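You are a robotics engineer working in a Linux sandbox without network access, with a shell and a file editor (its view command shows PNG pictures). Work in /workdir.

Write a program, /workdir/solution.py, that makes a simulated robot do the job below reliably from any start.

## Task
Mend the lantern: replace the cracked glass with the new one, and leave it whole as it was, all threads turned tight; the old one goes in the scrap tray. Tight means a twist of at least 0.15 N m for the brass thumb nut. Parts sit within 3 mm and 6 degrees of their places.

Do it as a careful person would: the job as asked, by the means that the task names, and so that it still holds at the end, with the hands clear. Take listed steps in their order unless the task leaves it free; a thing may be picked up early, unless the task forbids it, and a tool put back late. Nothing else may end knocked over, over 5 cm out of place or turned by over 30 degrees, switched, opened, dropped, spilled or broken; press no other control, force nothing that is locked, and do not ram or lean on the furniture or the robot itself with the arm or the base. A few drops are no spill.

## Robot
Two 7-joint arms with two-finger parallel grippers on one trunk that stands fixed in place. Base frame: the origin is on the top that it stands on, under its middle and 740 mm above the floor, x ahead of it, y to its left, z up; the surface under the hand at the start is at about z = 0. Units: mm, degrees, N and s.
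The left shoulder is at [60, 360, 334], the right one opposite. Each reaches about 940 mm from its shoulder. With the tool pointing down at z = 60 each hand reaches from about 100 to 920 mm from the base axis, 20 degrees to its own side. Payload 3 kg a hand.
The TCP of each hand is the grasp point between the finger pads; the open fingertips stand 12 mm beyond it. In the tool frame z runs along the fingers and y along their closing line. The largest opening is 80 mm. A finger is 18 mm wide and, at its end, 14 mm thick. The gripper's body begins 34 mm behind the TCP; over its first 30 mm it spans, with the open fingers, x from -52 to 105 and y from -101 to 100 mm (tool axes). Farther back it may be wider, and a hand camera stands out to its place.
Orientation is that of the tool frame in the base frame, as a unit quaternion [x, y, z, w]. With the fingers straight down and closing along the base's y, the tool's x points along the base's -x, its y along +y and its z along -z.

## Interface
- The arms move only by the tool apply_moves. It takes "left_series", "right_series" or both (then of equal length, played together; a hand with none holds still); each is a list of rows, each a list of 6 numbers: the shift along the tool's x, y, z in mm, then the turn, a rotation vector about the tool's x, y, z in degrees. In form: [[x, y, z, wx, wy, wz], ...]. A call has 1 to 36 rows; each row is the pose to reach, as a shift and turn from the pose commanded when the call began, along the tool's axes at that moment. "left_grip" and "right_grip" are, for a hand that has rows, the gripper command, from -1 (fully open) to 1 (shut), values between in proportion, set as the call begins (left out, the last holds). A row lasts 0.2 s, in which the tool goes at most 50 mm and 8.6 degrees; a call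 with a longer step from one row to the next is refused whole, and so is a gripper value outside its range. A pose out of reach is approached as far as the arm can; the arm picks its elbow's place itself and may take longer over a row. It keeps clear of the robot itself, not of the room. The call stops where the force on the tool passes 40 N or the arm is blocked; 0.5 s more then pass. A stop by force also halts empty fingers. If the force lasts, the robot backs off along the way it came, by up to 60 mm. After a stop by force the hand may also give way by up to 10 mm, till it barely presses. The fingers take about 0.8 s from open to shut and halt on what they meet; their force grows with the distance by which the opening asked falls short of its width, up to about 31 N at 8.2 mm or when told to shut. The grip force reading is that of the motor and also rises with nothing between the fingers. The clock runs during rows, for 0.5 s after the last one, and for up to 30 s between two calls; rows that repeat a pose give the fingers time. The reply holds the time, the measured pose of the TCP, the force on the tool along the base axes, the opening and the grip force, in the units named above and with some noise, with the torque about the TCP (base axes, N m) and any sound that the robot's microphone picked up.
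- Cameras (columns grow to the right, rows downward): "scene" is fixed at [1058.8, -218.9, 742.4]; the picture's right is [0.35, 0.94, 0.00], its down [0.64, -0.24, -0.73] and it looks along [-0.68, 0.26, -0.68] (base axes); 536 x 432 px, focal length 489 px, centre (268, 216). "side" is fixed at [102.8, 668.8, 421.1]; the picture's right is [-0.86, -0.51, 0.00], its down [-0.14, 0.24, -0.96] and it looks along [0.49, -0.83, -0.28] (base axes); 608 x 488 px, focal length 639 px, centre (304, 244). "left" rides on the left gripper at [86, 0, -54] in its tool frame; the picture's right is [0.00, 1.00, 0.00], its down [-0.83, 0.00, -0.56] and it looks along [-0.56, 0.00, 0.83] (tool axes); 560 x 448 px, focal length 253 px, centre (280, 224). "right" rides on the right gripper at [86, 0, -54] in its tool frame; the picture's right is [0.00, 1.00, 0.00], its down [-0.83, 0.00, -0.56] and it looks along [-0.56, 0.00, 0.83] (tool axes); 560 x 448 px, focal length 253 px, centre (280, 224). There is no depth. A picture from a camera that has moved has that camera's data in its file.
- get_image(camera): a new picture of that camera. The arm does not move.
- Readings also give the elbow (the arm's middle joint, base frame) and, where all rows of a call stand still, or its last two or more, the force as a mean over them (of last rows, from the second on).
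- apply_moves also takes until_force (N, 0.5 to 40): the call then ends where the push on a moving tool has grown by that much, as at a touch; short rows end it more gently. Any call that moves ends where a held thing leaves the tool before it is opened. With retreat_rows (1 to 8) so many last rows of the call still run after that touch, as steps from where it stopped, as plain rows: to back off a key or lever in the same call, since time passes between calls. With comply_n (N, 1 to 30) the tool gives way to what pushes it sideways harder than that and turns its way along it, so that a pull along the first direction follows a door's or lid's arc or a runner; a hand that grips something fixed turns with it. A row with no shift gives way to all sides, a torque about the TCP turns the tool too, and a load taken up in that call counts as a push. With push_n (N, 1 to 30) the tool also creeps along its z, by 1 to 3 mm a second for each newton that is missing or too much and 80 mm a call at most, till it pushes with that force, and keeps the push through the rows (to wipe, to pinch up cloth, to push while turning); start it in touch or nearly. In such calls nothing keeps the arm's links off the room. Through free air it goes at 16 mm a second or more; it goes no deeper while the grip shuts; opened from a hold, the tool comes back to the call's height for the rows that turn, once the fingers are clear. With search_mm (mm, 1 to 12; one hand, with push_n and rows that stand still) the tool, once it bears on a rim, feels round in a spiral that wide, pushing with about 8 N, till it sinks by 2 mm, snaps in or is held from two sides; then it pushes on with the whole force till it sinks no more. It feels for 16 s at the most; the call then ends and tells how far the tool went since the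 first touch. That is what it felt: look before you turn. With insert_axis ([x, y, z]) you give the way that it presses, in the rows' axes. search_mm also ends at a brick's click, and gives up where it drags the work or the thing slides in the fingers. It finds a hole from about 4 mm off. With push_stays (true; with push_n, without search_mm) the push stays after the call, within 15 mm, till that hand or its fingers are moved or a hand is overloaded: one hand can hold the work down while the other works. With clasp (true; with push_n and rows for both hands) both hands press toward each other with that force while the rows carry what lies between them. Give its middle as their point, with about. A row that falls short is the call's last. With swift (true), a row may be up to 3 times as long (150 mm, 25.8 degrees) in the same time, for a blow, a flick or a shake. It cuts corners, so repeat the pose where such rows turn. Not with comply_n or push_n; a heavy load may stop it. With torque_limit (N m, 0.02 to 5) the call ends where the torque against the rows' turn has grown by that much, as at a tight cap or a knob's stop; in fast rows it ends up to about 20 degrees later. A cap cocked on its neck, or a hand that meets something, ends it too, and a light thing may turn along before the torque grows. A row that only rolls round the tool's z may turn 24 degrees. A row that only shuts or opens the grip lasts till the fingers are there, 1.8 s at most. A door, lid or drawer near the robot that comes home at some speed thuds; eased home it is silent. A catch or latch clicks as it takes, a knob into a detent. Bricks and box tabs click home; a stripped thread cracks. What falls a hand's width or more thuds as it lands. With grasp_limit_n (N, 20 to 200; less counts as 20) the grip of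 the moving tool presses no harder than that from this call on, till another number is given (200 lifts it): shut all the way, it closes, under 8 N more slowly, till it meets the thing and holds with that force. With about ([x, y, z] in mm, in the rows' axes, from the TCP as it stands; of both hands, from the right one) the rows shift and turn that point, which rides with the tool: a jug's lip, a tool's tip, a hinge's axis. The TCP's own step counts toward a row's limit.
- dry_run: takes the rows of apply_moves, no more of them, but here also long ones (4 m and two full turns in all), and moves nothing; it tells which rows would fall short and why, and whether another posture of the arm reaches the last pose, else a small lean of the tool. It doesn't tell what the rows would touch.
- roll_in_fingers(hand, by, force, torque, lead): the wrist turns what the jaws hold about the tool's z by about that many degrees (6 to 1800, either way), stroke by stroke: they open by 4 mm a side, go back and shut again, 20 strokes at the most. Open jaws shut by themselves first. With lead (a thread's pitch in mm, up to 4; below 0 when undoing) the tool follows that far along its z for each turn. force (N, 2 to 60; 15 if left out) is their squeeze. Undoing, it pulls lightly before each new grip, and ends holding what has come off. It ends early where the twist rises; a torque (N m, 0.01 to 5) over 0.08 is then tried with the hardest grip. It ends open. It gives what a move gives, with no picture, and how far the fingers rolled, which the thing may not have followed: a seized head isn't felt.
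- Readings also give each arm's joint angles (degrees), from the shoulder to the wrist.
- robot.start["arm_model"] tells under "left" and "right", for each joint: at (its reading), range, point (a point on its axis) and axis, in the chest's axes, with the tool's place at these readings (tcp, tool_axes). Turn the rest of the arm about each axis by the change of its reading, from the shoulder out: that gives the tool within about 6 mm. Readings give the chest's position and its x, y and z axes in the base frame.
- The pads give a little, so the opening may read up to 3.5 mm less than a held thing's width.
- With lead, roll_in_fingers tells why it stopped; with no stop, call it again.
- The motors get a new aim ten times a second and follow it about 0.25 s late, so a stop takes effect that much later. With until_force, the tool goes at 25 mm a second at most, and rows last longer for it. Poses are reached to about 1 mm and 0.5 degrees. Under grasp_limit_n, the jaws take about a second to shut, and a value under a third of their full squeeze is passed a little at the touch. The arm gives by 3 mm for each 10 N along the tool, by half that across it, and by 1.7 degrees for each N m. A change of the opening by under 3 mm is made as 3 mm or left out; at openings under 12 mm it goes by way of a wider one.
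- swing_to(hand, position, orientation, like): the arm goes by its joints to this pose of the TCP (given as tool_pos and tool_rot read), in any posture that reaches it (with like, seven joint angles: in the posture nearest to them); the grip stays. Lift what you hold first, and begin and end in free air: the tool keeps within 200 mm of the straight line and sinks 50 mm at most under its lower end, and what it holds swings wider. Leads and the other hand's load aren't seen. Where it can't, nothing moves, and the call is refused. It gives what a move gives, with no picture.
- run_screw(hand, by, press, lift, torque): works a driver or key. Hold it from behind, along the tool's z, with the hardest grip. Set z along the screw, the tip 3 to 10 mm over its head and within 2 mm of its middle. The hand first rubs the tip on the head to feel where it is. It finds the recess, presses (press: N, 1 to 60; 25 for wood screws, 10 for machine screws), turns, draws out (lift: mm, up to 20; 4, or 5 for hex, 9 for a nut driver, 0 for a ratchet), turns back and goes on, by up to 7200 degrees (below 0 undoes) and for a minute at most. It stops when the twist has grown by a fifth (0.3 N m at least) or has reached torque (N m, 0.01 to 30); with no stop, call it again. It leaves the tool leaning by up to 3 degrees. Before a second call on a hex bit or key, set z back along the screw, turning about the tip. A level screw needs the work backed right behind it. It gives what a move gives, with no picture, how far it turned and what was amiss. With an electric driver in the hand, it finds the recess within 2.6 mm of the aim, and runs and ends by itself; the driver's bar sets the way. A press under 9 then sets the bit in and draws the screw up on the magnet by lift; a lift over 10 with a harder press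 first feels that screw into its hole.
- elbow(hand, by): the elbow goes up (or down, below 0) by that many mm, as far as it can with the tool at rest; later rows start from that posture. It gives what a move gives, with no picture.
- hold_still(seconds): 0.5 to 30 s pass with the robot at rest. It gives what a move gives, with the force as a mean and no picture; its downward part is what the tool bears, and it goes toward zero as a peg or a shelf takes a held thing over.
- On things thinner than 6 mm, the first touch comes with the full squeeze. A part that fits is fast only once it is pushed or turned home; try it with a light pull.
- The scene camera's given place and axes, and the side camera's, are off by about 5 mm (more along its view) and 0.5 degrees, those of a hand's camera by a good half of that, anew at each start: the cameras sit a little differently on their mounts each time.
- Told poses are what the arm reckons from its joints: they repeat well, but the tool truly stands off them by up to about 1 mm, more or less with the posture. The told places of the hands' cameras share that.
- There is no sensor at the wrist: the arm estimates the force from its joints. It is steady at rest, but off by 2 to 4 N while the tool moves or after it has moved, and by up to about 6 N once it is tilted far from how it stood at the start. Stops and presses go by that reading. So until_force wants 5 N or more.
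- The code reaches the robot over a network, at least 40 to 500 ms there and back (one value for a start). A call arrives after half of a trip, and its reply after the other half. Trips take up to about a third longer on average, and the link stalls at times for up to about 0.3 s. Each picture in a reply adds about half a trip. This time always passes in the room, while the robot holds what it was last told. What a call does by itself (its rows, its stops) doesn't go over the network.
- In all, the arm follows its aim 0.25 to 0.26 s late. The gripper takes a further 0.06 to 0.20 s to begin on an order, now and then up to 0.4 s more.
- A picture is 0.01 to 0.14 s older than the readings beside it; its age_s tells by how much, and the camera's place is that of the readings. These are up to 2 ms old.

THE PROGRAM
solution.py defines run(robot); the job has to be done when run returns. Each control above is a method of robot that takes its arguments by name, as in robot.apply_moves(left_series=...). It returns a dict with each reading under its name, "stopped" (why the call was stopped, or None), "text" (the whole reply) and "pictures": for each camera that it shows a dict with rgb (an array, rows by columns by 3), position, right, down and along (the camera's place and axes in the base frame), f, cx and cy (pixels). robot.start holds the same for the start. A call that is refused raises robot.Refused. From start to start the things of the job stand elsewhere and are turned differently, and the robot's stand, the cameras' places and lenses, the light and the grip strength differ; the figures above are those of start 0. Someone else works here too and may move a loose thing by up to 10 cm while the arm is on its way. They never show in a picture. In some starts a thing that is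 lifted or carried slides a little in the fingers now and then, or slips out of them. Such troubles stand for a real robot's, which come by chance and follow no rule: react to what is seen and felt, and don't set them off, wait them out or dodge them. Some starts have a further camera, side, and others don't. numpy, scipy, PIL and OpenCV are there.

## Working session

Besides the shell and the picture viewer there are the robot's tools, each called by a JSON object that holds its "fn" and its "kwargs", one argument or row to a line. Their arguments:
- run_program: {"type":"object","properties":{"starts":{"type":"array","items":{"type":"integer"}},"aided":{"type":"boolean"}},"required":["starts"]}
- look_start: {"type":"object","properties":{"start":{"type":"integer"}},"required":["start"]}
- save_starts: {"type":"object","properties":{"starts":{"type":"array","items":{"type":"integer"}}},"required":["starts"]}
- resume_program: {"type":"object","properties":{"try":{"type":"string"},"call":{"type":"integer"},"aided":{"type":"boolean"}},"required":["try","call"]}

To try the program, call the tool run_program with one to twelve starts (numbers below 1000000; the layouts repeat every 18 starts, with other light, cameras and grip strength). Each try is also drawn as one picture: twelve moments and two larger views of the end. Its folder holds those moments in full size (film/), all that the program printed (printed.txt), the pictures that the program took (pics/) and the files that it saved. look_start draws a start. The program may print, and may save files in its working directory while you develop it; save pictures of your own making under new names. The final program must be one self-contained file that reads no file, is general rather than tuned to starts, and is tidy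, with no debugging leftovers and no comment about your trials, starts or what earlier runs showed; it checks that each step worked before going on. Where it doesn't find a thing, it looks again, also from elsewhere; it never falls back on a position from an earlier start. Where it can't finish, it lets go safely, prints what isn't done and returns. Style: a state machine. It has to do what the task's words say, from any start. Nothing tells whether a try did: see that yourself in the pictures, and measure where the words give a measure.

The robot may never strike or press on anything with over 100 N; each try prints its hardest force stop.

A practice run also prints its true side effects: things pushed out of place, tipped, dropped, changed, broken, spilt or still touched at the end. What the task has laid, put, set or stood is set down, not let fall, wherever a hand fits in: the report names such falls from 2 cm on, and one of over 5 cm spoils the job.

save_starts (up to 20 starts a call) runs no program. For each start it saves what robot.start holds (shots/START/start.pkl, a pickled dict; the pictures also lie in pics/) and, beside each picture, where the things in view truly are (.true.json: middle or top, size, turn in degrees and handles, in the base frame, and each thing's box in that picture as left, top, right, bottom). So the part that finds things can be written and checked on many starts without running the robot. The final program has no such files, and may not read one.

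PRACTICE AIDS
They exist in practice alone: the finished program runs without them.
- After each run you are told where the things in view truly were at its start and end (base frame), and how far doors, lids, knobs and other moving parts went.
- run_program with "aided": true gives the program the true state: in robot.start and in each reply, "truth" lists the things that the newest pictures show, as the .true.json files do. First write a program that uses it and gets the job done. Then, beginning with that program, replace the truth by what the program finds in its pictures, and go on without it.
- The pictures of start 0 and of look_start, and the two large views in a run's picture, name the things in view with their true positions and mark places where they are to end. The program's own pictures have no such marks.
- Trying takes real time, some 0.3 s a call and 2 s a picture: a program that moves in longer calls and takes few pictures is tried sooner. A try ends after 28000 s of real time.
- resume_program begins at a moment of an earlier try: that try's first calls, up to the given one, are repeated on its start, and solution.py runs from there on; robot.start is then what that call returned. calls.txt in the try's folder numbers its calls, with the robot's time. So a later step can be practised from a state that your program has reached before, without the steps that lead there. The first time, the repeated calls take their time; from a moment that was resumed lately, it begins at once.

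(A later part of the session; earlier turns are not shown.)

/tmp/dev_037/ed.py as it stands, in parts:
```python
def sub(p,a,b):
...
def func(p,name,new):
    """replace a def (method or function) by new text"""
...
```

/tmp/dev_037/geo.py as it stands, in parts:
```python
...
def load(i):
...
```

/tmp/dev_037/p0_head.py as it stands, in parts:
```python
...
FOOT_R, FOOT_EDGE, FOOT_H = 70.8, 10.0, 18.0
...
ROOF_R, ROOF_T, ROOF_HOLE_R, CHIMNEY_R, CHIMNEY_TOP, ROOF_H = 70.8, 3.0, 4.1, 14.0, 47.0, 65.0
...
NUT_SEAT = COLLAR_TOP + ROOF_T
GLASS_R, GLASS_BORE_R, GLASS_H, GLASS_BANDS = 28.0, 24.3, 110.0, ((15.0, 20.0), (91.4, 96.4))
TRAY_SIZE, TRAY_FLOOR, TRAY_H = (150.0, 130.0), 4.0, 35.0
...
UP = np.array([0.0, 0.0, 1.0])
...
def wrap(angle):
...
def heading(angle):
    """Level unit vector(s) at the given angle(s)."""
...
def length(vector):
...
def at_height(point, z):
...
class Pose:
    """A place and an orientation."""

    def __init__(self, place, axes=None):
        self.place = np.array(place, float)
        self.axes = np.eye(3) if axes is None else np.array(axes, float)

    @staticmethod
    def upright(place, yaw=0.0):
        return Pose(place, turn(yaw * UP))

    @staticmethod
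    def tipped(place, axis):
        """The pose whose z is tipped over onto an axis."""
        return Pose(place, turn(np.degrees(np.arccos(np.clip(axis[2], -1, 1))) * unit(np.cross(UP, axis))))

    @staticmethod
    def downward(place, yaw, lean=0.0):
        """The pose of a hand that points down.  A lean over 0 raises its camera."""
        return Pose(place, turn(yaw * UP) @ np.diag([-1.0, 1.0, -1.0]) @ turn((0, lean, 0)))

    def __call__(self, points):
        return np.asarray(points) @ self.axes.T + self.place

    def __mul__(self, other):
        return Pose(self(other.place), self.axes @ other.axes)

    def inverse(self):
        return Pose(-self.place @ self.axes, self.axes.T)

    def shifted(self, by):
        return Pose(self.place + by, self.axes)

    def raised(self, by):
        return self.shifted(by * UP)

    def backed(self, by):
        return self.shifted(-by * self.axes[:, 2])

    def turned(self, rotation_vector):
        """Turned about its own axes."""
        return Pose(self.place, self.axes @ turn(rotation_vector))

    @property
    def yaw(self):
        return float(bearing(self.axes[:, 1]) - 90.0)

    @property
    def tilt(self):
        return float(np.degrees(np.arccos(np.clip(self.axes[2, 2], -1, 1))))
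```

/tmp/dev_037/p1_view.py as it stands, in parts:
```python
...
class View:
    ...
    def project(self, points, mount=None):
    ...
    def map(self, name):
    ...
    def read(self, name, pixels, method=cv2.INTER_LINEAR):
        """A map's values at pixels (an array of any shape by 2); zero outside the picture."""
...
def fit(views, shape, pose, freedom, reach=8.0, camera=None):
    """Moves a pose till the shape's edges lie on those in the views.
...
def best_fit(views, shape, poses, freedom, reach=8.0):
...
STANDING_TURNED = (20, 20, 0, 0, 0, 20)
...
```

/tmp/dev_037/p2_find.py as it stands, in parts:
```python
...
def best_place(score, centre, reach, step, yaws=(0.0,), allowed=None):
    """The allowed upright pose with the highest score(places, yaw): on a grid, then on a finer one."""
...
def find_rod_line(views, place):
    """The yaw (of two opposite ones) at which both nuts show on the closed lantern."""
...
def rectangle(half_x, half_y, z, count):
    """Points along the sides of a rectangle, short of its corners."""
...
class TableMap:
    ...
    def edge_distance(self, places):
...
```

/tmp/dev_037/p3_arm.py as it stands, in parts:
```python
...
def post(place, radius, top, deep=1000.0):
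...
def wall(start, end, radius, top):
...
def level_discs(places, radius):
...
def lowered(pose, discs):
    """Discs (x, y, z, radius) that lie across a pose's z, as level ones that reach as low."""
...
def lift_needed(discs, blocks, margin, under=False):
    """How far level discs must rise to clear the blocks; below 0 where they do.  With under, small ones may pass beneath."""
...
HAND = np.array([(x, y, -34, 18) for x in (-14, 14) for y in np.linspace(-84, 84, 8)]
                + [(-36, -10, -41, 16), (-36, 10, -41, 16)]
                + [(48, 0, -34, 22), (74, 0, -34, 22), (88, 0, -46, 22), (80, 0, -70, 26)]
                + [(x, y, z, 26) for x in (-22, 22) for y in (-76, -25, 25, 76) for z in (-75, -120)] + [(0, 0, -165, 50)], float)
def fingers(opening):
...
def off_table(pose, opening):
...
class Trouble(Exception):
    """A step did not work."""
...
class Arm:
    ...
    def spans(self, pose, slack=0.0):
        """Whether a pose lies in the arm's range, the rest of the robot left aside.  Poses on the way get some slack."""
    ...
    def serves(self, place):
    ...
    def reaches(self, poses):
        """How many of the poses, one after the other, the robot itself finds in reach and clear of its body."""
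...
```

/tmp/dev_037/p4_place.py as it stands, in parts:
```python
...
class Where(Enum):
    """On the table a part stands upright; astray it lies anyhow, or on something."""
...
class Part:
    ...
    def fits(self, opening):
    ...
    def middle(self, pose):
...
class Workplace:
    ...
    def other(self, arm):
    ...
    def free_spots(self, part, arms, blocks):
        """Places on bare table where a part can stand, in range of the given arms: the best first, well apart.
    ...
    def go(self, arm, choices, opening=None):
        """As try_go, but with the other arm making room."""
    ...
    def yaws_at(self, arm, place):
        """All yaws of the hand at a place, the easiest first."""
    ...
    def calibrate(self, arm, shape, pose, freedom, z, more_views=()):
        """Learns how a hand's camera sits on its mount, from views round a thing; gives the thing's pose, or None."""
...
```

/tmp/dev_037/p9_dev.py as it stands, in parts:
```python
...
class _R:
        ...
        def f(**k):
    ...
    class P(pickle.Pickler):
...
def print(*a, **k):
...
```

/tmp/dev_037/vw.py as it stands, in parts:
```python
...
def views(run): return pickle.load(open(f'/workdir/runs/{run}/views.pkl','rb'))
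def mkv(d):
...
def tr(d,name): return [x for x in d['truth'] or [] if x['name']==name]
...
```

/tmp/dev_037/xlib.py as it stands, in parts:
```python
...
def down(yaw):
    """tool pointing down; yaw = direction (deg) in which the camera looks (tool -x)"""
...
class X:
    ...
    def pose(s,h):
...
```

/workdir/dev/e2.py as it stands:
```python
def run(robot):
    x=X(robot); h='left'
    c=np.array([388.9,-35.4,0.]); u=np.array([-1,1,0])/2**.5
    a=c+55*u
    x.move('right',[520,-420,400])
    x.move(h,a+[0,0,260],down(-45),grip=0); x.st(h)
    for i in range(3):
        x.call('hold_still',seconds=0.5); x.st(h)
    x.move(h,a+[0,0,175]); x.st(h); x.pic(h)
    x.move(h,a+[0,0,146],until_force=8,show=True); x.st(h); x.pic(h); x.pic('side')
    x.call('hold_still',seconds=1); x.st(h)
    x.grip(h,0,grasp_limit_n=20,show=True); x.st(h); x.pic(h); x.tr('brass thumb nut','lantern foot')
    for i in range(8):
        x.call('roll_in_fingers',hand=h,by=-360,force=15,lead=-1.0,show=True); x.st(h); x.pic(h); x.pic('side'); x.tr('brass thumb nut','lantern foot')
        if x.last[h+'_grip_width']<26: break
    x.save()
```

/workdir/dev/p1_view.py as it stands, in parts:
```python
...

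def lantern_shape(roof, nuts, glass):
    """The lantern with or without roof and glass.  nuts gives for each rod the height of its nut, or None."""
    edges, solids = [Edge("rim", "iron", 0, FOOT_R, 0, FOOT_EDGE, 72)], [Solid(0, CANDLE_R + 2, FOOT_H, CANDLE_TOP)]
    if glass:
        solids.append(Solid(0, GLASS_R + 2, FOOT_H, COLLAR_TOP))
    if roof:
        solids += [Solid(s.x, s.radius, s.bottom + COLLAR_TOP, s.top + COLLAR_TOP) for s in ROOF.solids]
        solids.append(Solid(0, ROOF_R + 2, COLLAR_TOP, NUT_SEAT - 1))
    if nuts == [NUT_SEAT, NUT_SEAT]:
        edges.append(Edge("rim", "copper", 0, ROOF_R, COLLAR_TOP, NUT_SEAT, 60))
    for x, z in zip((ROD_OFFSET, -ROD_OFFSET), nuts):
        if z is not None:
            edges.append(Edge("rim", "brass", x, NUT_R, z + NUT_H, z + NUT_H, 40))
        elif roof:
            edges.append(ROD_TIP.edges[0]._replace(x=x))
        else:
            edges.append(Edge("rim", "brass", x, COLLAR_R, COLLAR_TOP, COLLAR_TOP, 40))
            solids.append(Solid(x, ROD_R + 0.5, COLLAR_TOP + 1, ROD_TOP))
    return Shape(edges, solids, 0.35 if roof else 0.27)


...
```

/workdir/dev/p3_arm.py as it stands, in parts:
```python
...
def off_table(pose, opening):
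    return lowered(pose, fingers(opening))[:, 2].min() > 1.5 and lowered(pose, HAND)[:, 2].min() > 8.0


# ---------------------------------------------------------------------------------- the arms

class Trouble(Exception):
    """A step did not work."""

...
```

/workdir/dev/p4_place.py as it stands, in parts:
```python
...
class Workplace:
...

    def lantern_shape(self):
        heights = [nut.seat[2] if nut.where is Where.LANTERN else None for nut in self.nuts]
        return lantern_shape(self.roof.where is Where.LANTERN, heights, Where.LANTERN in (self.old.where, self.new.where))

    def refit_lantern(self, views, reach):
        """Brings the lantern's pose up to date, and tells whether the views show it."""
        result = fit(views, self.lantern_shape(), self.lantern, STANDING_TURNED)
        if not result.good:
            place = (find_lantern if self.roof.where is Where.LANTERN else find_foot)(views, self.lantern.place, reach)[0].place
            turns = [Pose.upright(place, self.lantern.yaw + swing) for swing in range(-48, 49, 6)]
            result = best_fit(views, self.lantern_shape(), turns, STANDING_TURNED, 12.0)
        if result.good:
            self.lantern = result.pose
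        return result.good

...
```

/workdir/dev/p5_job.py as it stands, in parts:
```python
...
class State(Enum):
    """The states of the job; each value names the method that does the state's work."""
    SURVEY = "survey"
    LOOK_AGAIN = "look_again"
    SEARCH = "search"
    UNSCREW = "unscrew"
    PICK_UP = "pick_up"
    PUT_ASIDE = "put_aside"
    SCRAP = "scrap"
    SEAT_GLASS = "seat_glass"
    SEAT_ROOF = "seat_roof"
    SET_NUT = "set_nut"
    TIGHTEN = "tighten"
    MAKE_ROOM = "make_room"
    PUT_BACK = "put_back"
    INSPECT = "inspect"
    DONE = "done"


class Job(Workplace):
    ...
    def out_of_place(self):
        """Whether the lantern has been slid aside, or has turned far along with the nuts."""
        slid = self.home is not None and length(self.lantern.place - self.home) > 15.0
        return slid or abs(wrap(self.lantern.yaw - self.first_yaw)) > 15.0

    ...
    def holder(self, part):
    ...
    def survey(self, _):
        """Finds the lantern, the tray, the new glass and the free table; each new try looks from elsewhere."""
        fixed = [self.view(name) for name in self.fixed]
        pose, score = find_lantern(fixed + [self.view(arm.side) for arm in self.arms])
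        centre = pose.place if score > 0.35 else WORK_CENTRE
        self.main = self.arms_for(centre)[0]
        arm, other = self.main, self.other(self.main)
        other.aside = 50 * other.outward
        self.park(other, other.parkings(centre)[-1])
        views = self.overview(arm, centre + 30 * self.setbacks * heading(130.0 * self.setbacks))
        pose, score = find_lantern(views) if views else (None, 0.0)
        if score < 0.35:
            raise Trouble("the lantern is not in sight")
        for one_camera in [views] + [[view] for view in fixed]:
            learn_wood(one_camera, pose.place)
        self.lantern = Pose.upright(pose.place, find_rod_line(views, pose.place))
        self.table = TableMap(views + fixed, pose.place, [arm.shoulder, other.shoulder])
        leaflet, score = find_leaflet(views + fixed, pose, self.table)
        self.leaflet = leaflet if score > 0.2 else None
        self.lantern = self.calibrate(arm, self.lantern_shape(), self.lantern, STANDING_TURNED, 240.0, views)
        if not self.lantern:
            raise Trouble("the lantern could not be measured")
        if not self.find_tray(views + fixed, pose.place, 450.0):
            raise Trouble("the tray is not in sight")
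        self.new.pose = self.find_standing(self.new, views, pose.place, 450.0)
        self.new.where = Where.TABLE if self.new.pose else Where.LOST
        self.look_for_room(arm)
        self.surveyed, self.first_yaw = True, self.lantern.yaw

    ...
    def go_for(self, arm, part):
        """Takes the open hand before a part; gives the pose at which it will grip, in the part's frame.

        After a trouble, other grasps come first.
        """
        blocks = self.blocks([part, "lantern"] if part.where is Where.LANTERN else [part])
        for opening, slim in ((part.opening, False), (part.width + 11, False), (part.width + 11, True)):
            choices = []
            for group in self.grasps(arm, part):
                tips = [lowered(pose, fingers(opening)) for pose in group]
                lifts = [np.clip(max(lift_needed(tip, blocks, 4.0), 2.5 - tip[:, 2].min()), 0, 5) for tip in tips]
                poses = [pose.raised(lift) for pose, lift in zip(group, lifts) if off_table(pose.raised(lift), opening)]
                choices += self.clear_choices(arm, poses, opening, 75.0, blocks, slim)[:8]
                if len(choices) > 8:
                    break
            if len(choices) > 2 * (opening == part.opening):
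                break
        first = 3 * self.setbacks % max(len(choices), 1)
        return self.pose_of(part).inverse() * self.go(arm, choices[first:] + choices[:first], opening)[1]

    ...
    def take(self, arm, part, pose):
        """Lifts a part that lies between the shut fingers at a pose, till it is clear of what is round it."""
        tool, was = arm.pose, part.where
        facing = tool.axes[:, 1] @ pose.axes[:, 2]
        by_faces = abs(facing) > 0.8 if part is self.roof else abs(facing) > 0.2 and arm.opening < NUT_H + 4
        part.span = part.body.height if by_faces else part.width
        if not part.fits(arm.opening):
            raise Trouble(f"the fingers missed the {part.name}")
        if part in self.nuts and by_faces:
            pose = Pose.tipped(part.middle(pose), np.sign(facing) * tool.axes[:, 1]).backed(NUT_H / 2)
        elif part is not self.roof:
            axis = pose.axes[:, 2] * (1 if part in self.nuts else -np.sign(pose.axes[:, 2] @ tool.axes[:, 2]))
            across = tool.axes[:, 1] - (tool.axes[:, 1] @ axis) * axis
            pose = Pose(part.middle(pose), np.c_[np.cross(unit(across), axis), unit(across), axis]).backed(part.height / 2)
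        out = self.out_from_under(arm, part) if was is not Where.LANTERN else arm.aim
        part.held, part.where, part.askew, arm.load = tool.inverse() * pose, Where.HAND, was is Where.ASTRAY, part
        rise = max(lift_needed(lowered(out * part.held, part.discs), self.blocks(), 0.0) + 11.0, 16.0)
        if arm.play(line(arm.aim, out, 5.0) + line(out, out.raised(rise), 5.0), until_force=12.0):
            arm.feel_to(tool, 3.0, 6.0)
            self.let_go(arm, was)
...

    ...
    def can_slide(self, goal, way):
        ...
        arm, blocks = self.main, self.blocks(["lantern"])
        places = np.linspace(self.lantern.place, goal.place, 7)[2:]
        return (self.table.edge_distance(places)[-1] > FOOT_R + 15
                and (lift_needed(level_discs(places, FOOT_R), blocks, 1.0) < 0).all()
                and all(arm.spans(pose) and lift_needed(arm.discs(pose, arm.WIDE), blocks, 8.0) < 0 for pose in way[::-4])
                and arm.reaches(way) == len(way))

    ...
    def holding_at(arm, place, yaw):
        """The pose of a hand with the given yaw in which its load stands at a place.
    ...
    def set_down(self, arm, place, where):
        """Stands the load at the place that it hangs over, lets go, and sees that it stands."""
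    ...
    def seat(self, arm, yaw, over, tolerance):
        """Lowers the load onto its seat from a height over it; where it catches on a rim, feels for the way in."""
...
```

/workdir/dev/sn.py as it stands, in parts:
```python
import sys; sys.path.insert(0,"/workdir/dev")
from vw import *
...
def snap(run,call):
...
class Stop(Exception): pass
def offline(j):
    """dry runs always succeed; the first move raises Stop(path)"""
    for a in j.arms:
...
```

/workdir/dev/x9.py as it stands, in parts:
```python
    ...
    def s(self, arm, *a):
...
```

```bash
cd /workdir; cp -r dev /tmp/dev_039; python3 - <<'E'
import sys; sys.path.insert(0,'dev')
from ed import *
# A: nothing between a finger and the part
sub('5','''                poses = [pose.raised(lift) for pose, lift in zip(group, lifts) if off_table(pose.raised(lift), opening)]
''','''                poses = [pose.raised(lift) for pose, lift in zip(group, lifts)]
                poses = [pose for pose in poses if off_table(pose, opening) and shuts_freely(pose, opening, part.width, blocks)]
''')
sub('3','''    return lowered(pose, fingers(opening))[:, 2].min() > 1.5 and lowered(pose, HAND)[:, 2].min() > 8.0
''','''    return lowered(pose, fingers(opening))[:, 2].min() > 1.5 and lowered(pose, HAND)[:, 2].min() > 8.0


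def shuts_freely(pose, opening, width, blocks):
    """Whether the fingers can shut to a width without catching anything thin, such as the tray's wall."""
    return lift_needed(lowered(pose, fingers((opening + width) / 2)), blocks, 0.0, under=True) < 0
''')
# B
sub('5','''        if not part.fits(arm.opening):
            raise Trouble(f"the fingers missed the {part.name}")
        if part in self.nuts and by_faces:''','''        if not part.fits(arm.opening):
            raise Trouble(f"the fingers missed the {part.name}")
        if part is not self.roof and arm.opening > part.span + 2.2:
            raise Trouble(f"the fingers hold more than the {part.name}")
        if part in self.nuts and by_faces:''')
# C
sub('1','''def lantern_shape(roof, nuts, glass):
    """The lantern with or without roof and glass.  nuts gives for each rod the height of its nut, or None."""''',
'''def lantern_shape(roof, nuts, glass, rim):
    """The lantern with or without roof and glass, and the roof's rim.  nuts gives each rod's nut's height, or None."""''')
sub('1','''    if nuts == [NUT_SEAT, NUT_SEAT]:
''','''    if rim:
''')
sub('4','''    def lantern_shape(self):
        heights = [nut.seat[2] if nut.where is Where.LANTERN else None for nut in self.nuts]
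        return lantern_shape(self.roof.where is Where.LANTERN, heights, Where.LANTERN in (self.old.where, self.new.where))
''','''    def lantern_shape(self, from_afar=False):
        """The lantern as it is now.  The roof has some play on the rods: its rim counts only from afar, and screwed down."""
        heights = [nut.seat[2] if nut.where is Where.LANTERN else None for nut in self.nuts]
        return lantern_shape(self.roof.where is Where.LANTERN, heights, Where.LANTERN in (self.old.where, self.new.where),
                             from_afar and heights == [NUT_SEAT, NUT_SEAT])
''')
sub('4','''        result = fit(views, self.lantern_shape(), self.lantern, STANDING_TURNED)
''','''        shape = self.lantern_shape(len(views) > 1)
        result = fit(views, shape, self.lantern, STANDING_TURNED)
''')
sub('4','best_fit(views, self.lantern_shape(), turns,','best_fit(views, shape, turns,')
sub('5','self.calibrate(arm, self.lantern_shape(), self.lantern,','self.calibrate(arm, self.lantern_shape(from_afar=True), self.lantern,')
# D
sub('5','''        places = np.linspace(self.lantern.place, goal.place, 7)[2:]
        return (self.table.edge_distance(places)[-1] > FOOT_R + 15
                and (lift_needed(level_discs(places, FOOT_R), blocks, 1.0) < 0).all()
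                and all(arm.spans(pose) and lift_needed(arm.discs(pose, arm.WIDE), blocks, 8.0) < 0 for pose in way[::-4])
                and arm.reaches(way) == len(way))''','''        places, stops = np.linspace(self.lantern.place, goal.place, 7)[2:], way[::-4][::-1]
        return (self.table.edge_distance(places)[-1] > FOOT_R + 15
                and (lift_needed(level_discs(places, FOOT_R), blocks, 1.0) < 0).all()
                and all(arm.spans(pose) and lift_needed(arm.discs(pose, arm.WIDE), blocks, 8.0) < 0 for pose in stops)
                and arm.reaches(stops) == len(stops))''')
# E
func('5','put_aside','''
    @staticmethod
    def has_room(arm, part, pose, blocks, slim):
        """Whether a hand can open round a part at a pose, and draw back from it."""
        discs = np.concatenate([arm.discs(stop, part.opening, slim=slim) for stop in (pose, pose.backed(80))])
        return arm.spans(pose) and arm.spans(pose.backed(80), 15.0) and lift_needed(discs, blocks, 10 if slim else 20) < 0

    def can_fetch(self, arms, part, place, blocks, slim):
        """Whether each of some arms could pick a part up from a place in several ways."""
        poses = [Pose.downward(place + part.grip * UP, yaw) for yaw in range(0, 360, 12)]
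        return all(sum(self.has_room(arm, part, pose, blocks, slim) for pose in poses) > 2 for arm in arms)

    def kept_free(self, arms, blocks):
        """Blocks on what must stay free: a spot for the roof till that is off, and the lantern's own place."""
        spots = self.free_spots(self.roof, arms, blocks) if self.roof.where is Where.LANTERN else []
        for_roof = islice((spot for spot in spots if self.can_fetch(arms, self.roof, spot, blocks, False)), 1)
        for_lantern = [] if self.home is None else [post(self.home, self.HAND_ROOM - 15, 5.0)]
        return [post(spot, ROOF_R + 10, 5.0) for spot in for_roof] + for_lantern

    def put_aside(self, part):
        """Stands the load on a free spot: one that the other arm can work at too, if that has to take it on."""
        arm = self.holder(part)
        arms = self.arms if arm is not self.main or (part is self.old and not arm.serves(self.tray.place)) else [arm]
        blocks = self.blocks() + [post(self.tray.place, 55.0, TRAY_FLOOR + GLASS_H)]
        spots = self.free_spots(part, arms, blocks + self.kept_free(arms, blocks))
        first, choices = self.setbacks % max(len(spots), 1), []
        for slim, place in product((False, True), spots[first:] + spots[:first]):
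            if self.can_fetch(arms, part, place, blocks, slim):
                facing = self.holding_at(arm, place, 0.0).shifted(-place)
                poses = [Pose.upright(place, yaw) * facing for yaw in self.yaws_at(arm, place)]
                poses = [pose for pose in poses if self.has_room(arm, part, pose, blocks, slim)][:9:4]
                choices += [[pose.raised(25.0), pose, pose.backed(80)] for pose in poses]
            if len(choices) > 20:
                break
        self.set_down(arm, at_height((self.go(arm, choices)[1] * part.held).place, 0), Where.TABLE)
''')
# F
sub('5','''        self.lantern = Pose.upright(pose.place, find_rod_line(views, pose.place))
''','''        yaw = find_rod_line(views, pose.place)  # the first nut is the one that the other arm leaves less room for
        self.lantern = Pose.upright(pose.place, yaw + 180.0 * (heading(yaw) @ (other.shoulder - pose.place) < 0))
''')
# G
sub('5','return slid or abs(wrap(self.lantern.yaw - self.first_yaw)) > 15.0','return slid or abs(wrap(self.lantern.yaw - self.first_yaw)) > 22.0')
E
grep -n "import" dev/p0_head.py; grep -n "lantern_shape" dev/*.py | grep -v "^dev/p[0-9]" | cut -c1-120; grep -n "lantern_shape" dev/p*.py | cut -c1-170
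```

```text
6:import copy
7:import re
8:from collections import Counter, namedtuple
9:from contextlib import suppress
10:from enum import Enum
11:from itertools import product
13:import cv2
14:import numpy as np
15:from scipy import ndimage
16:from scipy.spatial.transform import Rotation
dev/t2.py:10:    f=fit(V+S,lantern_shape(True,(1,1)),Pose.upright(p.place,yaw),STANDING_TURNED,10,cam)
dev/p1_view.py:172:def lantern_shape(roof, nuts, glass, rim):
dev/p4_place.py:274:    def lantern_shape(self, from_afar=False):
dev/p4_place.py:277:        return lantern_shape(self.roof.where is Where.LANTERN, heights, Where.LANTERN in (self.old.where, self.new.where),
dev/p4_place.py:282:        shape = self.lantern_shape(len(views) > 1)
dev/p4_place.py:301:        rod, shape = at_height(self.lantern(nut.seat), 0), self.lantern_shape()
dev/p4_place.py:393:        views = self.close_views(arm, middle, middle[2] + part.radius + 120, self.lantern_shape().solids if beside else ())
dev/p5_job.py:169:        self.lantern = self.calibrate(arm, self.lantern_shape(from_afar=True), self.lantern, STANDING_TURNED, 240.0, views)
```

```bash
cd /workdir; python3 - <<'E'
import sys; sys.path.insert(0,'dev')
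from ed import *
sub('0','from itertools import product','from itertools import islice, product')
E
cat > /tmp/a.py <<'E'
import sys; sys.path.insert(0,'/workdir/dev')
from sn import *
import time
j=snap('039_start443',371); offline(j); nut=[n for n in j.nuts if n.where is Where.ASTRAY][0]
print('nut in tray frame', j.tray.inverse()(nut.middle(nut.pose)), TRAY_SIZE, j.tray.yaw)
for sb in range(3):
    j.setbacks=sb
    try: j.go_for(j.main,nut)
    except Stop as s: p=s.args[1][-1]; print(sb,p.place,p.yaw,180-p.tilt)
    except Trouble as t: print(t)
for run,c in (('039_start439',775),('039_start439',222),('039_start439',675),('039_start421',563),('039_start421',613),('039_start434',227),('039_start275',None)):
    if c is None: continue
    j=snap(run,c); offline(j); j.setbacks=0; part=[a.load for a in j.arms if a.load][0]; t=time.time()
    try: j.put_aside(part)
    except Stop as s: p=s.args[1][-1]; print(run,c,part.name,p.place,round(time.time()-t,1))
    except Trouble as t: print(run,c,t)
# lantern fits without the rim, first nut
import re
for run in sorted(glob.glob('runs/03[589]_start*')):
    run=run[5:]; V=views(run); out=[]
    for d in V[:30]:
        if d['state']==('UNSCREW','nut') and tr(d,'lantern foot'):
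            t=tr(d,'lantern foot')[0]; v=mkv(d); P=Pose.upright(at_height(t['centre'],0),t['yaw'])
            out=[fit([v],lantern_shape(True,[NUT_SEAT]*2,True,r),P,STANDING_TURNED) for r in (True,False)]; break
    if out: print(run[-9:],[f"{o.support:.2f} {o.good} {length(o.pose.place-P.place):.1f} {wrap(o.pose.yaw-P.yaw):.1f}" for o in out])
E
python3 /tmp/a.py
```

```text
nut in tray frame [89.2 35.8  6. ] (150.0, 130.0) -255.00000000000003
the right arm finds no way
the right arm finds no way
the right arm finds no wayTraceback (most recent call last):
  File "/tmp/a.py", line 14, in <module>
    try: j.put_aside(part)
         ~~~~~~~~~~~^^^^^^
  File "<string>", line 1963, in put_aside
  File "<string>", line 1162, in go
  File "<string>", line 1152, in try_go
  File "<string>", line 801, in opening
  File "<string>", line 793, in reading
TypeError: 'NoneType' object is not subscriptable
```

```bash
cd /workdir; cat dev/cov4.py; sed -i 's/^def offline(j):/def offline(j):\n    j.readings={f"{a.side}_{k}":v for a in j.arms for k,v in (("grip_width",(a.load.span if a.load else 80.0)),("tool_pos",a.aim.place),("tool_rot",Rotation.from_matrix(a.aim.axes).as_quat()))}\n    for a in j.arms: a.readings=j.readings\n    return _offline(j)\ndef _offline(j):/' dev/sn.py; cat > /tmp/b.py <<'E'
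import sys; sys.path.insert(0,'/workdir/dev')
from sn import *
for run in sorted(glob.glob('runs/03[0589]_start*')):
    run=run[5:]
    try: S=pickle.load(open(f'runs/{run}/snaps.pkl','rb'))
    except Exception: continue
    j=snap(run,sorted(S)[1]); t=[x for d in views(run)[:8] for x in tr(d,'scrap tray')]
    if t and j.tray: print(run[-8:],(j.tray.place-t[0]['centre'])[:2], round(float(wrap(2*(j.tray.yaw-t[0]['yaw']))/2),1), end=' | ')
print(t[0])
E
python3 /tmp/b.py
```

```text
"""coverage for a nut on the table close to the lantern, roof on: as it is / after make_room"""
from mp import *
rng=np.random.default_rng(0)
def study(run,N=16):
    S=[(int(l[1:].split()[0]),l) for l in open(f'/workdir/runs/{run}/dev.txt') if 'STATE PICK_UP roof' in l]
    j=snap(run,S[0][0]); offline(j); j.making_room=lambda a,p:iter([0]); j.home=None
    nut=j.nuts[0]; lan=j.lantern
    def test():
        for arm in j.arms_for(nut.pose.place):
            if not arm.serves(nut.pose.place) and arm is not j.main: continue
            try: j.go_for(arm,nut)
            except Stop as s: return True
            except Trouble: pass
        return False
    hands=[h for h in j.grasps(j.main,j.roof)[0] if j.main.spans(h)]
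    def slide(goals):
        for g in goals:
            if j.can_slide(g,hands[0]): j.lantern=j.lantern.shifted(g-j.lantern.place); return
    j.slide_lantern=slide
    n=0; res=[]; fixed=[]
    while n<N:
        j.lantern=lan; nut.where=Where.ASTRAY
        side=rng.random()<0.45; d=rng.uniform(80,140); a=rng.uniform(0,360); p=lan.place+d*heading(a)
        if lift_needed(level_discs(p[None],NUT_R-2),[b for b in j.blocks([nut]) if b.deep>100 or b.front<50],-2.0)[0]>0 or j.table.edge_distance(p[None])[0]<10: continue
        pose=nut.pose=Pose.tipped(p+12*UP,heading(rng.uniform(0,360))).backed(6) if side else Pose.upright(p)
        n+=1
        if test(): continue
        j.make_room(nut); nut.where,nut.pose=Where.ASTRAY,pose; m=round(length(j.lantern.place-lan.place))
        if test(): fixed.append(m)
        else: res.append(f"{'side' if side else 'flat'} d{d:.0f} a{wrap(a-bearing(j.tray.place-lan.place)):.0f} moved{m} to d{length(j.lantern.place-p):.0f}")
    print(run,'fixed',fixed,'left',res,flush=True)
for r in sys.argv[1:]: study(r)Traceback (most recent call last):
  File "/tmp/b.py", line 7, in <module>
    j=snap(run,sorted(S)[1]); t=[x for d in views(run)[:8] for x in tr(d,'scrap tray')]
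                                            ~~~~~^^^^^
  File "/workdir/dev/vw.py", line 5, in views
    def views(run): return pickle.load(open(f'/workdir/runs/{run}/views.pkl','rb'))
                                       ~~~~^^^^^^^^^^^^^^^^^^^^^^^^^^^^^^^^^^^^^^^
FileNotFoundError: [Errno 2] No such file or directory: '/workdir/runs/030_start10/views.pkl'
```

```bash
cd /workdir; sed -i "s/    j=snap(run,sorted(S)\[1\]); t=/    if not glob.glob(f'runs\/{run}\/views.pkl'): continue\n    j=snap(run,sorted(S)[1]); t=/" /tmp/b.py; python3 /tmp/b.py; df -h /workdir | tail -1; grep -n "TRAY_" dev/p0_head.py
```

```text
start253 [5. 0.] -8.0 | start403 [ 7.5 -7. ] 0.0 | start408 [-3.  0.] 0.0 | start409 [-0.5  5.5] -1.0 | start410 [-1. -2.] 2.0 | start411 [3.5 0.5] 3.0 | start412 [-2.5  6. ] 1.0 | start413 [-0.5  0. ] 1.0 | tart2021 [-2.5 -7.5] 0.0 | start275 [1. 1.] 5.0 | tart3025 [3.5 1. ] -3.0 | start418 [ 4. -1.] 88.0 | start421 [1.5 2.5] 0.0 | start426 [-2.  -2.5] -5.0 | start429 [1. 3.] -2.0 | start431 [3.  1.5] 1.0 | start275 [ 1.  -1.5] 5.0 | tart3025 [ 6.  -1.5] -3.0 | start421 [ 2. -4.] -5.0 | start431 [2.5 0. ] 1.0 | start434 [-1.  6.] 4.0 | start439 [3. 4.] 0.0 | start441 [-1.   4.5] 5.0 | start443 [5. 0.] -1.0 | {'name': 'scrap tray', 'centre': [526.0, -98.0, 18.0], 'size': [150.0, 130.0, 35.0], 'yaw': 106.0, 'tilt': 0, 'foot_top_z': [0.0, 35.0]}
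/dev/vda        252G   19G   63G  23% /
26:TRAY_SIZE, TRAY_FLOOR, TRAY_H = (150.0, 130.0), 4.0, 35.0
```

```bash
cd /workdir; sed -n 1,52p dev/p2_find.py; sed -n 69,95p dev/p2_find.py; sed -n 1,118p dev/p1_view.py
```

```text
# ---------------------------------------------------------------------------------- finding things

WORK_CENTRE, WORK_REACH = np.array([350.0, 0.0, 0.0]), 700.0


def best_place(score, centre, reach, step, yaws=(0.0,), allowed=None):
    """The allowed upright pose with the highest score(places, yaw): on a grid, then on a finer one."""
    best = (0.0, at_height(centre, 0), 0.0)
    places, yaw_step = grid(centre, reach, step), (yaws[1] - yaws[0] if len(yaws) > 1 else 0.0)
    for _ in range(2):
        places = places[allowed(places)] if allowed else places
        for yaw in yaws if len(places) else ():
            values = score(places, yaw)
            if values.max() > best[0]:
                best = (float(values.max()), places[values.argmax()], float(yaw))
        places = grid(best[1], step, step / 4)
        yaws = np.unique(best[2] + yaw_step * np.linspace(-1, 1, 9))
    return Pose.upright(best[1], best[2]), best[0]


def toward_eye(view, places, radius, z, angles):
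    """Points round each place, at the given angles from the side that faces the camera."""
    return places[:, None] + radius * heading(bearing(view.eye().place - places)[:, None] + angles) + z * UP


def find_lantern(views, centre=WORK_CENTRE, reach=WORK_REACH):
    """The closed lantern: a copper disc of the roof's size with the dark foot showing beneath it."""
    def score(places, _):
        total = 0.0
        for view in views:
            inside = share([view], "is copper", places[:, None] + ring(58, NUT_SEAT, 20))[0]
            outside = share([view], "is copper", places[:, None] + ring(90, NUT_SEAT, 20))[0]
            foot = share([view], "is dark", toward_eye(view, places, 62, 12, np.linspace(-40, 40, 6)))[0]
            total = total + (inside - outside).clip(0) * (0.25 + 0.75 * foot)
        return total
    return best_place(score, centre, reach, 10.0)


def find_foot(views, centre, reach):
    """The lantern in any state, by its dark foot with the table round it."""
    def score(places, _):
        total = 0.0
        for view in views:
            side = np.linspace(-70, 70, 12)
            inside = share([view], "is dark", toward_eye(view, places, 64, 12, side))[0]
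            outside = share([view], "is dark", toward_eye(view, places, 82, 0, side))[0]
            total = total + (inside - outside).clip(0)
        return total / len(views)
    return best_place(score, centre, reach, 6.0)


def find_tray(views, centre, reach, allowed):
    """A grey rectangle of the tray's size with the table round it."""
    x, y = TRAY_SIZE[0] / 2, TRAY_SIZE[1] / 2
    inside = np.r_[rectangle(x - 9, y - 9, TRAY_H, 4), rectangle(x / 2, y / 2, 20, 2)]
    outside = np.r_[rectangle(x + 12, y + 12, TRAY_H, 4), rectangle(x + 12, y + 12, 0, 4)]

    def score(places, yaw):
        spin = Pose.upright(np.zeros(3), yaw)
        grey, seen = share(views, "is grey", places[:, None] + spin(inside))
        return grey * share(views, "is wood", places[:, None] + spin(outside))[0] * seen
    return best_place(score, centre, reach, 14.0, np.arange(0.0, 180.0, 20.0), allowed)


def find_leaflet(views, lantern, table):
    """The leaning sheet, by its white border and the table before it but not under it.  It faces along its own -y."""
    width, depth, height = LEAFLET_SIZE

    def face(across, up):
        across, up = np.broadcast_arrays(across, up)
        return np.stack([across * width / 2, (up - 0.5) * depth, up * height], -1)

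    along, rising = np.linspace(-0.9, 0.9, 8), np.linspace(0.1, 0.9, 5)
    inside = np.r_[face(along, 0.05), face(-0.93, rising), face(0.93, rising), face(along[::2], 0.5)]
    before = face(along, 0.0) - [0, 14, 0]
    beside = np.r_[face(-1.08, rising), face(1.08, rising)]
    under = rectangle(width / 2 - 12, depth / 2 - 12, 0, 8)


# ---------------------------------------------------------------------------------- pictures

# Mixes of red, green and blue that are high on a material and low on what lies round it.
CHANNELS = {"brass": (0, 1, -1), "copper": (1, -1, 0), "not copper": (-1, 1, 0), "iron": (-1, 0, 0.5),
            "dark": (-0.5, -0.5, 0), "frost": (-0.5, 0, 1)}


def log_colour(rgb):
    """Redness, yellowness and brightness, as logarithms."""
    logs = np.log(cv2.GaussianBlur(rgb, (0, 0), 0.7) + 8.0)
    return np.dstack([logs[..., 0] - logs[..., 1], logs[..., 1] - logs[..., 2], logs.mean(-1)])


def wood_colour(colours):
    """The commonest yellowish one of some colours: the table's, under a camera's cast."""
    counts, reds, yellows = np.histogram2d(colours[:, 0], colours[:, 1], (40, 30), ((-0.1, 0.3), (0.2, 0.5)))
    i, j = np.unravel_index(ndimage.gaussian_filter(counts, 1.5).argmax(), counts.shape)
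    near = length(colours[:, :2] - [reds[i], yellows[j]]) < 0.04
    return np.median(colours[near], axis=0) if near.any() else np.array([0.13, 0.3, 5.0])


class Camera:
    """What is learnt about a camera: the error of its told mount, and the table's colour in it."""

    def __init__(self):
        self.mount = np.zeros(6)
        self.wood = None
        self.calibrated = False


class View:
    """A picture, with what hides things in it: the robot's limbs (two ends and a radius each), the hand
    that carries the camera, and that hand's load (clouds of points)."""
    FAR = 10000.0

    def __init__(self, picture, camera, limbs=(), tool=None, opening=0.0, load=()):
        self.rgb = picture["rgb"].astype(np.float32)
        axes = np.array([picture["right"], picture["down"], picture["along"]]).T
        self.told = Pose(picture["position"], Rotation.from_matrix(axes).as_matrix())
        self.focal = picture["f"]
        self.centre = np.array([picture["cx"], picture["cy"]]) - 0.5
        self.camera, self.limbs, self.tool, self.opening, self.load = camera, limbs, tool, opening, load
        self.maps = {}

    def showing_load(self):
        view = copy.copy(self)
        view.load, view.maps = (), {name: values for name, values in self.maps.items() if name not in ("open", "range")}
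        return view

    def eye(self, mount=None):
        mount = self.camera.mount if mount is None else mount
        return self.told * Pose(mount[:3], turn(mount[3:]))

    def project(self, points, mount=None):
        seen = self.eye(mount).inverse()(points)
        return seen[..., :2] / np.maximum(seen[..., 2:], 1e-3) * self.focal + self.centre

    def map(self, name):
        if name not in self.maps:
            self.maps[name] = np.ascontiguousarray(self.make_map(name), np.float32)
        return self.maps[name]

    def make_map(self, name):
        if name in CHANNELS:
            return cv2.GaussianBlur(self.rgb @ np.float32(CHANNELS[name]), (0, 0), 0.6)
        if name == "colour":
            colours = log_colour(self.rgb)
            return colours - (wood_colour(colours.reshape(-1, 3)) if self.camera.wood is None else self.camera.wood)
        if name == "range":
            return self.free_range()
        if name == "open":
            return self.map("range") >= self.FAR
        red, yellow, bright = np.moveaxis(self.map("colour"), -1, 0)
        if name == "is wood":
            return (abs(red - 0.01) < 0.08) & (abs(yellow - 0.03) < 0.1) & (bright > -0.9)
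        if name == "is copper":
            return (red > 0.11) & (yellow < red + 0.15) & (yellow > -0.15)
        if name == "is smoky":
            return (bright < -0.5) & (red < 0.03)
        if name == "is brass":
            return (yellow > 0.3) & (yellow > red + 0.2)
        if name == "is dark":
            return (bright < -0.45) & (red < 0.0) & (yellow < -0.1)
        if name == "is grey":
            return (yellow < -0.19) & (red < 0.02)
        if name == "is paper":
            return (yellow < -0.17) & (red < 0.02) & (bright > -0.3)
        if name == "streak":
            blue = np.log(self.map("frost").clip(-20) + 80.0)
            hat = cv2.morphologyEx(blue, cv2.MORPH_TOPHAT, cv2.getStructuringElement(cv2.MORPH_ELLIPSE, (9, 9)))
            return cv2.GaussianBlur(np.clip(hat / 0.25, 0.0, 1.0), (0, 0), 1.2)
        raise KeyError(name)

    def free_range(self):
        """For each pixel: how far from the eye things can be without the robot hiding them."""
        ball, eye = np.r_[ring(1.0, 0.0, 8), ring(0.7, 0.7, 6), ring(0.7, -0.7, 6)], self.eye()
        limbs = [(np.linspace(start, end, 6)[:, None] + radius * ball).reshape(-1, 3) for start, end, radius in self.limbs]
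        bodies = [(length(points - eye.place).min(), points) for points in limbs] + [(0.0, points) for points in self.load]
        if self.tool is not None:
            gap, slack = self.opening / 2, 0.5 if self.camera.calibrated else 6.0
            boxes = [((-9, 9), (side * gap, side * (gap + 14)), (-10, 12)) for side in (-1, 1)]
            boxes += [((-11, 11), (side * (gap + 4), side * (gap + 30)), (-45, -10)) for side in (-1, 1)]
            boxes += [((-30, 22), (-100, 100), (-50, -36))]
            for box in boxes:
                spans = [(min(span) - slack, max(span) + slack) for span in box]
                bodies.append((0.0, self.tool(np.stack(np.meshgrid(*spans), -1).reshape(-1, 3))))
        ranges = np.full(self.rgb.shape[:2], self.FAR, np.float32)
        for distance, points in sorted(bodies, key=lambda body: -body[0]):
            points = points[eye.inverse()(points)[:, 2] > 10.0]
            if len(points):
                cv2.fillConvexPoly(ranges, cv2.convexHull(self.project(points).astype(np.int32)), float(distance))
        return cv2.erode(np.pad(ranges[2:-2, 2:-2], 2), None)

    def read(self, name, pixels, method=cv2.INTER_LINEAR):
        """A map's values at pixels (an array of any shape by 2); zero outside the picture."""
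        count = int(np.prod(pixels.shape[:-1]))
        flat = np.zeros((-(-count // 1024) * 1024, 2), np.float32)
```

```bash
cd /workdir; cat > /tmp/b.py <<'E'
import sys,time; sys.path.insert(0,'/workdir/dev')
from sn import *
def trim_tray(views, pose):
    x, y = TRAY_SIZE[0] / 2, TRAY_SIZE[1] / 2
    def score(places, yaw):
        spin, total = Pose.upright(np.zeros(3), yaw), 0.0
        for view, (side, name, both) in product(views, ((-1, "is grey", np.minimum), (1, "is wood", np.maximum))):
            ends = [spin(np.concatenate([rectangle(x + side * by, y + side * by, z, 5) for by in MARG])) for z in (0, TRAY_H)]
            pixels = [view.project(places[:, None] + end) for end in ends]
            total = total + (both(*[view.read(name, p) for p in pixels]) * view.read("open", pixels[1])).mean(-1)
        return total
    return max((best_place(score, pose.place, 10.0, 3.0, pose.yaw + quarter + np.arange(-9.0, 10.0, 3.0)) for quarter in (0, 90)), key=lambda f: f[1])[0]
D=[]
for run in sorted(glob.glob('runs/03[0589]_start*')):
    run=run[5:]
    if not glob.glob(f'runs/{run}/views.pkl'): continue
    S=pickle.load(open(f'runs/{run}/snaps.pkl','rb')); c=sorted(S)[1]; j=snap(run,c); V=[d for d in views(run) if d['call']<=c]; t=[x for d in V for x in tr(d,'scrap tray')]
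    if not t or not j.tray: continue
    h=[d for d in V[2:] if d['cam']==j.main.side and d['tool'][0][2]>390][:3]; vs=[]
    for d in h:
        d['mount']=j.main.camera.mount; d['wood']=j.main.camera.wood; vs.append(mkv(d))
    D.append((run,vs,j.tray,t[0]))
for MARG in ((1,3,6),(1.5,4,8),(2,5)):
    E=[]; t0=time.time()
    for run,vs,p,t in D:
        q=trim_tray(vs,p); E.append([*(q.place-t['centre'])[:2],wrap(2*(q.yaw-t['yaw']))/2,length((p.place-t['centre'])[:2])])
    E=np.array(E); print(MARG,length(E[:,:2]).round(1),E[:,2].round(1),(time.time()-t0)/len(D))
print(E[:,3])
E
python3 /tmp/b.py
```

```text
(1, 3, 6) [ 1.8 17.2  8.1  8.4 11.   0.4  0.7  1.8  1.6  1.7  0.2  1.9 14.9  8.2  1.6  1.6  1.5  0.6 15.1  1.5  1.3 17.4  9.8  6.3] [  0.2 -87.8   0.  -80.5  -1.8   0.8  -0.5   0.2  -0.8  -0.2  -0.7  -2.  -90.    1.7  -1.2  -0.5  -0.2   0.8  86.5  -0.5   1.8 -87.8 -89.5   0.5] 0.14766119917233786
(1.5, 4, 8) [ 1.1 16.5  3.7  6.   8.6  1.1  0.4  1.8  0.6  1.7  0.8  1.2 16.1  6.5  4.2  1.6  1.2  1.  15.8  1.2  1.1 17.4  3.7  1.8] [ -0.5 -87.8   0.8   0.5   1.2   0.8  -0.5  -0.5   0.    1.2   0.   -2.  -87.8   1.   -1.2  -0.5  -0.2   0.   86.5   0.2   1.  -87.8   2.8   1.2] 0.11248486240704854
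(2, 5) [ 0.6 15.7  7.4  9.  11.7  0.4  0.6  1.   1.3  2.2  0.5  1.  15.9  9.2  1.5  1.6  2.1  0.4 15.8  1.5  1.1 16.7  9.6  2. ] [ -0.5 -88.5   0.  -89.5  -1.    1.5  -0.5  -0.5  -0.8   0.5  -0.7  -1.2 -87.8   1.   -1.2  -0.5  -0.2  -0.7  87.2  -0.5   1.  -88.5  89.8   0.5] 0.08129747708638509
[ 5.  10.3  3.   5.5  2.2  3.5  6.5  0.5  7.9  1.4  3.6  4.1  2.9  3.2  3.2  3.4  1.8  6.2  4.5  2.5  6.1  5.   4.6  5. ]
```

```bash
cd /workdir; cat >> /tmp/b.py <<'E'
ims=[]
for k in (1,4,12,13):
    run,vs,p,t=D[k]; row=[]
    T=Pose.upright(at_height(t['centre'],0),t['yaw'])
    for v in vs[:3]:
        c=v.project(T.place).astype(int); im=v.rgb.astype('u1').copy(); m=np.dstack([v.map('is grey'),v.map('is wood'),v.map('open')*0.3])*255
        for z in (0,35):
            for q in v.project(T(rectangle(75,65,z,5))): cv2.circle(im,tuple(q.round().astype(int)),0,(255,0,255),-1); cv2.circle(m,tuple(q.round().astype(int)),0,(255,255,255),-1)
        for x in (im,m.astype('u1')): row.append(cv2.resize(np.pad(x,((300,300),(300,300),(0,0)))[c[1]+230:c[1]+370,c[0]+230:c[0]+370],None,fx=1.8,fy=1.8))
    ims.append(np.hstack((row+row)[:6]))
cv2.imwrite('/tmp/a.png',np.vstack(ims)[:,:,::-1])
E
sed -i 's/^for MARG in .*/for MARG in ((1.5,4,8),):/' /tmp/b.py; python3 /tmp/b.py >/dev/null
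```

```text
(no output)
```

View /tmp/a.png

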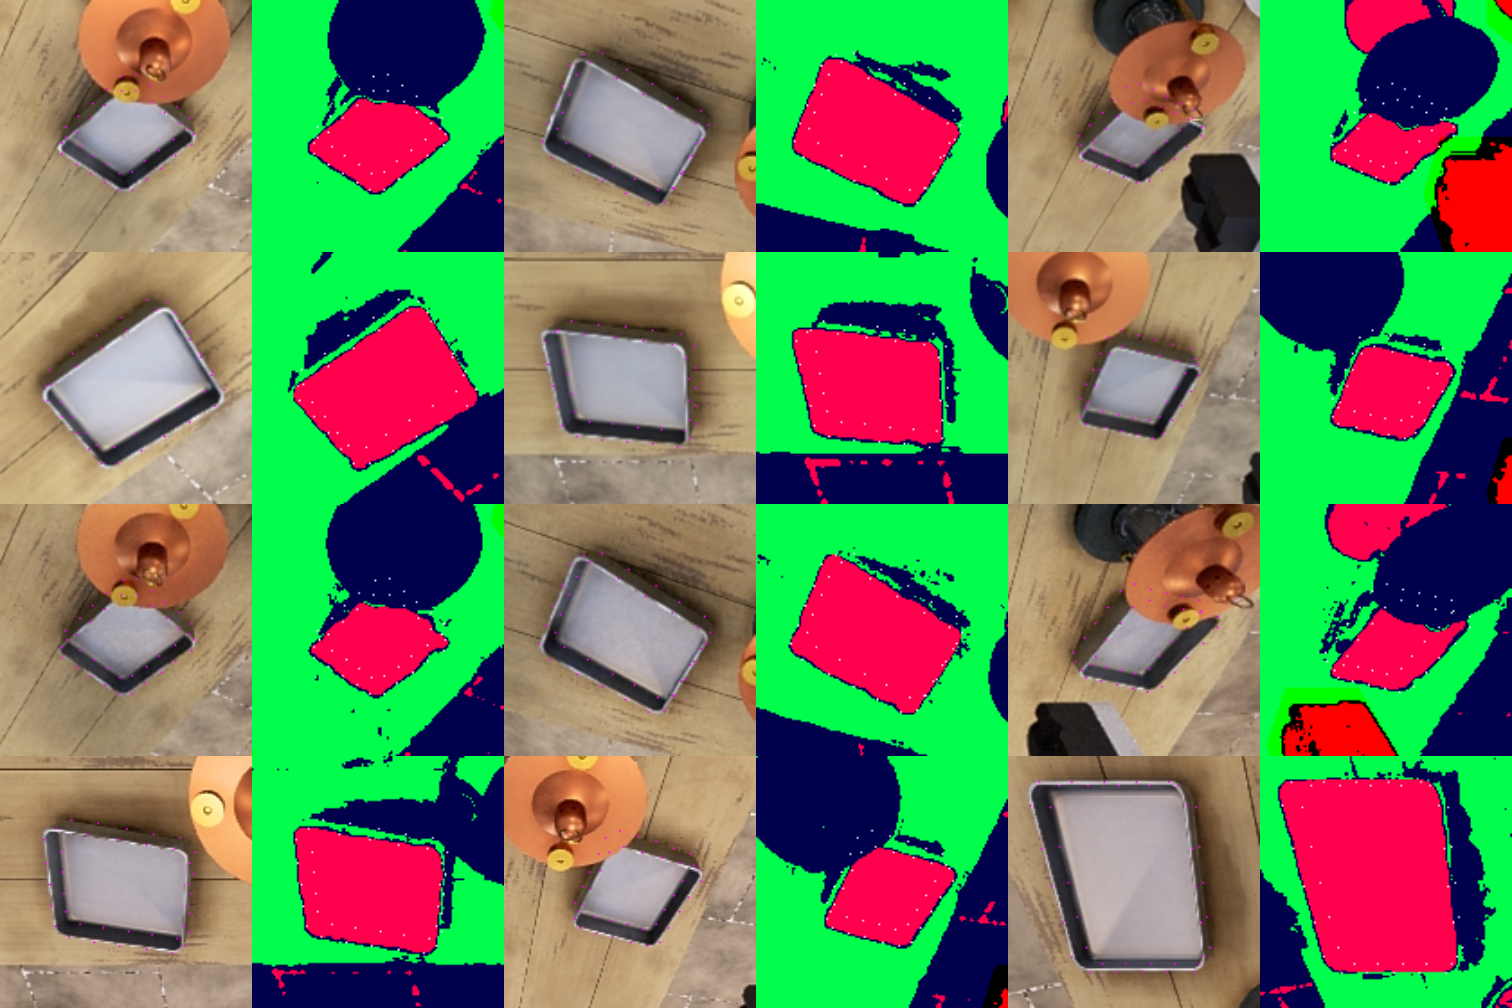

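```bash
cd /workdir; python3 - <<'E'
import sys; sys.path.insert(0,'dev')
from ed import *
sub('1','''        if name == "is paper":''','''        if name == "grey or not":  # 0 where the robot or the roof hides it
            return (2.0 * self.map("is grey") - 1.0) * self.map("open") * (1.0 - self.map("is copper"))
        if name == "is paper":''')
sub('2','''def find_leaflet(''','''def trim_tray(views, rough):
    """The tray's pose more closely, by its outline: just within that, both its rim and its floor are grey."""
    margins = np.array([-6.0, -3.0, -1.0, 1.0, 3.0, 6.0])
    ends = np.array([[rectangle(TRAY_SIZE[0] / 2 + by, TRAY_SIZE[1] / 2 + by, z, 5) for by in margins] for z in (0.0, TRAY_H)])

    def score(places, yaw):
        points = places[:, None, None, None] + Pose.upright(np.zeros(3), yaw)(ends)
        return 1.0 - sum(view.read("grey or not", view.project(points)).min(1).mean(-1) @ np.sign(margins) for view in views)
    fits = [best_place(score, rough.place, 12.0, 3.0, rough.yaw + quarter + np.arange(-9.0, 10.0, 3.0)) for quarter in (0, 90)]
    return max(fits, key=lambda found: found[1])[0]


def find_leaflet(''')
s=open('/tmp/b.py').read(); a=s.index('def trim_tray'); b=s.index('D=[]'); s=s[:a]+s[b:]; s=s[:s.index('ims=[]')]
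s+='''
j=snap('039_start443',371); V=views('039_start443')
for ns in ((49,50,51),(55,56,57),(58,59,60)):
    q=trim_tray([mkv(V[n]) for n in ns],j.tray); print(q.place,q.yaw)
for run,vs,p,t in D:
    ds=[d for d in views(run) if d['state'] and d['state'][0]=='SCRAP' and tr(d,'scrap tray')][:1]
    for d in ds:
        t=tr(d,'scrap tray')[0]; q=trim_tray([mkv(d)],p); print(round(length((q.place-t['centre'])[:2]),1),round(float(wrap(2*(q.yaw-t['yaw'])))/2),end=' | ')
'''
open('/tmp/b.py','w').write(s)
E
python3 /tmp/b.py
```

```text
(1.5, 4, 8) [0.2 1.9 1.7 1.  2.7 1.1 0.8 2.1 1.9 2.8 1.4 1.3 3.6 0.6 2.  2.1 2.6 1.1 4.  2.5 0.8 3.1 2.3 1.6] [ 0.2  0.   0.   0.5  0.5 -0.8 -0.5 -0.5  0.   0.5  0.  -0.5 -1.5 -0.5  0.2 -0.5  0.5  0.  -0.5 -0.5  0.2  0.8  2.  -0.2] 0.11708427468935649
[ 5.  10.3  3.   5.5  2.2  3.5  6.5  0.5  7.9  1.4  3.6  4.1  2.9  3.2  3.2  3.4  1.8  6.2  4.5  2.5  6.1  5.   4.6  5. ]
[526.5 -99.5   0. ] -253.50000000000006
[ 526.5 -100.2    0. ] -253.50000000000006
[525.8 -99.5   0. ] -254.25
3.4 0 | 1.2 0 | 1.1 0 | 2.3 0 | 0.6 0 | 1.3 -1 | 1.5 0 | 2.3 0 | 0.5 -1 | 1.1 0 | 3.5 -1 | 0.6 0 | 1.6 0 | 3.5 0 | 1.5 0 | 2.4 0 | 0.9 0 | 1.1 0 | 1.1 0 | 3.0 0 | 2.3 0 | 1.2 0 | 
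```

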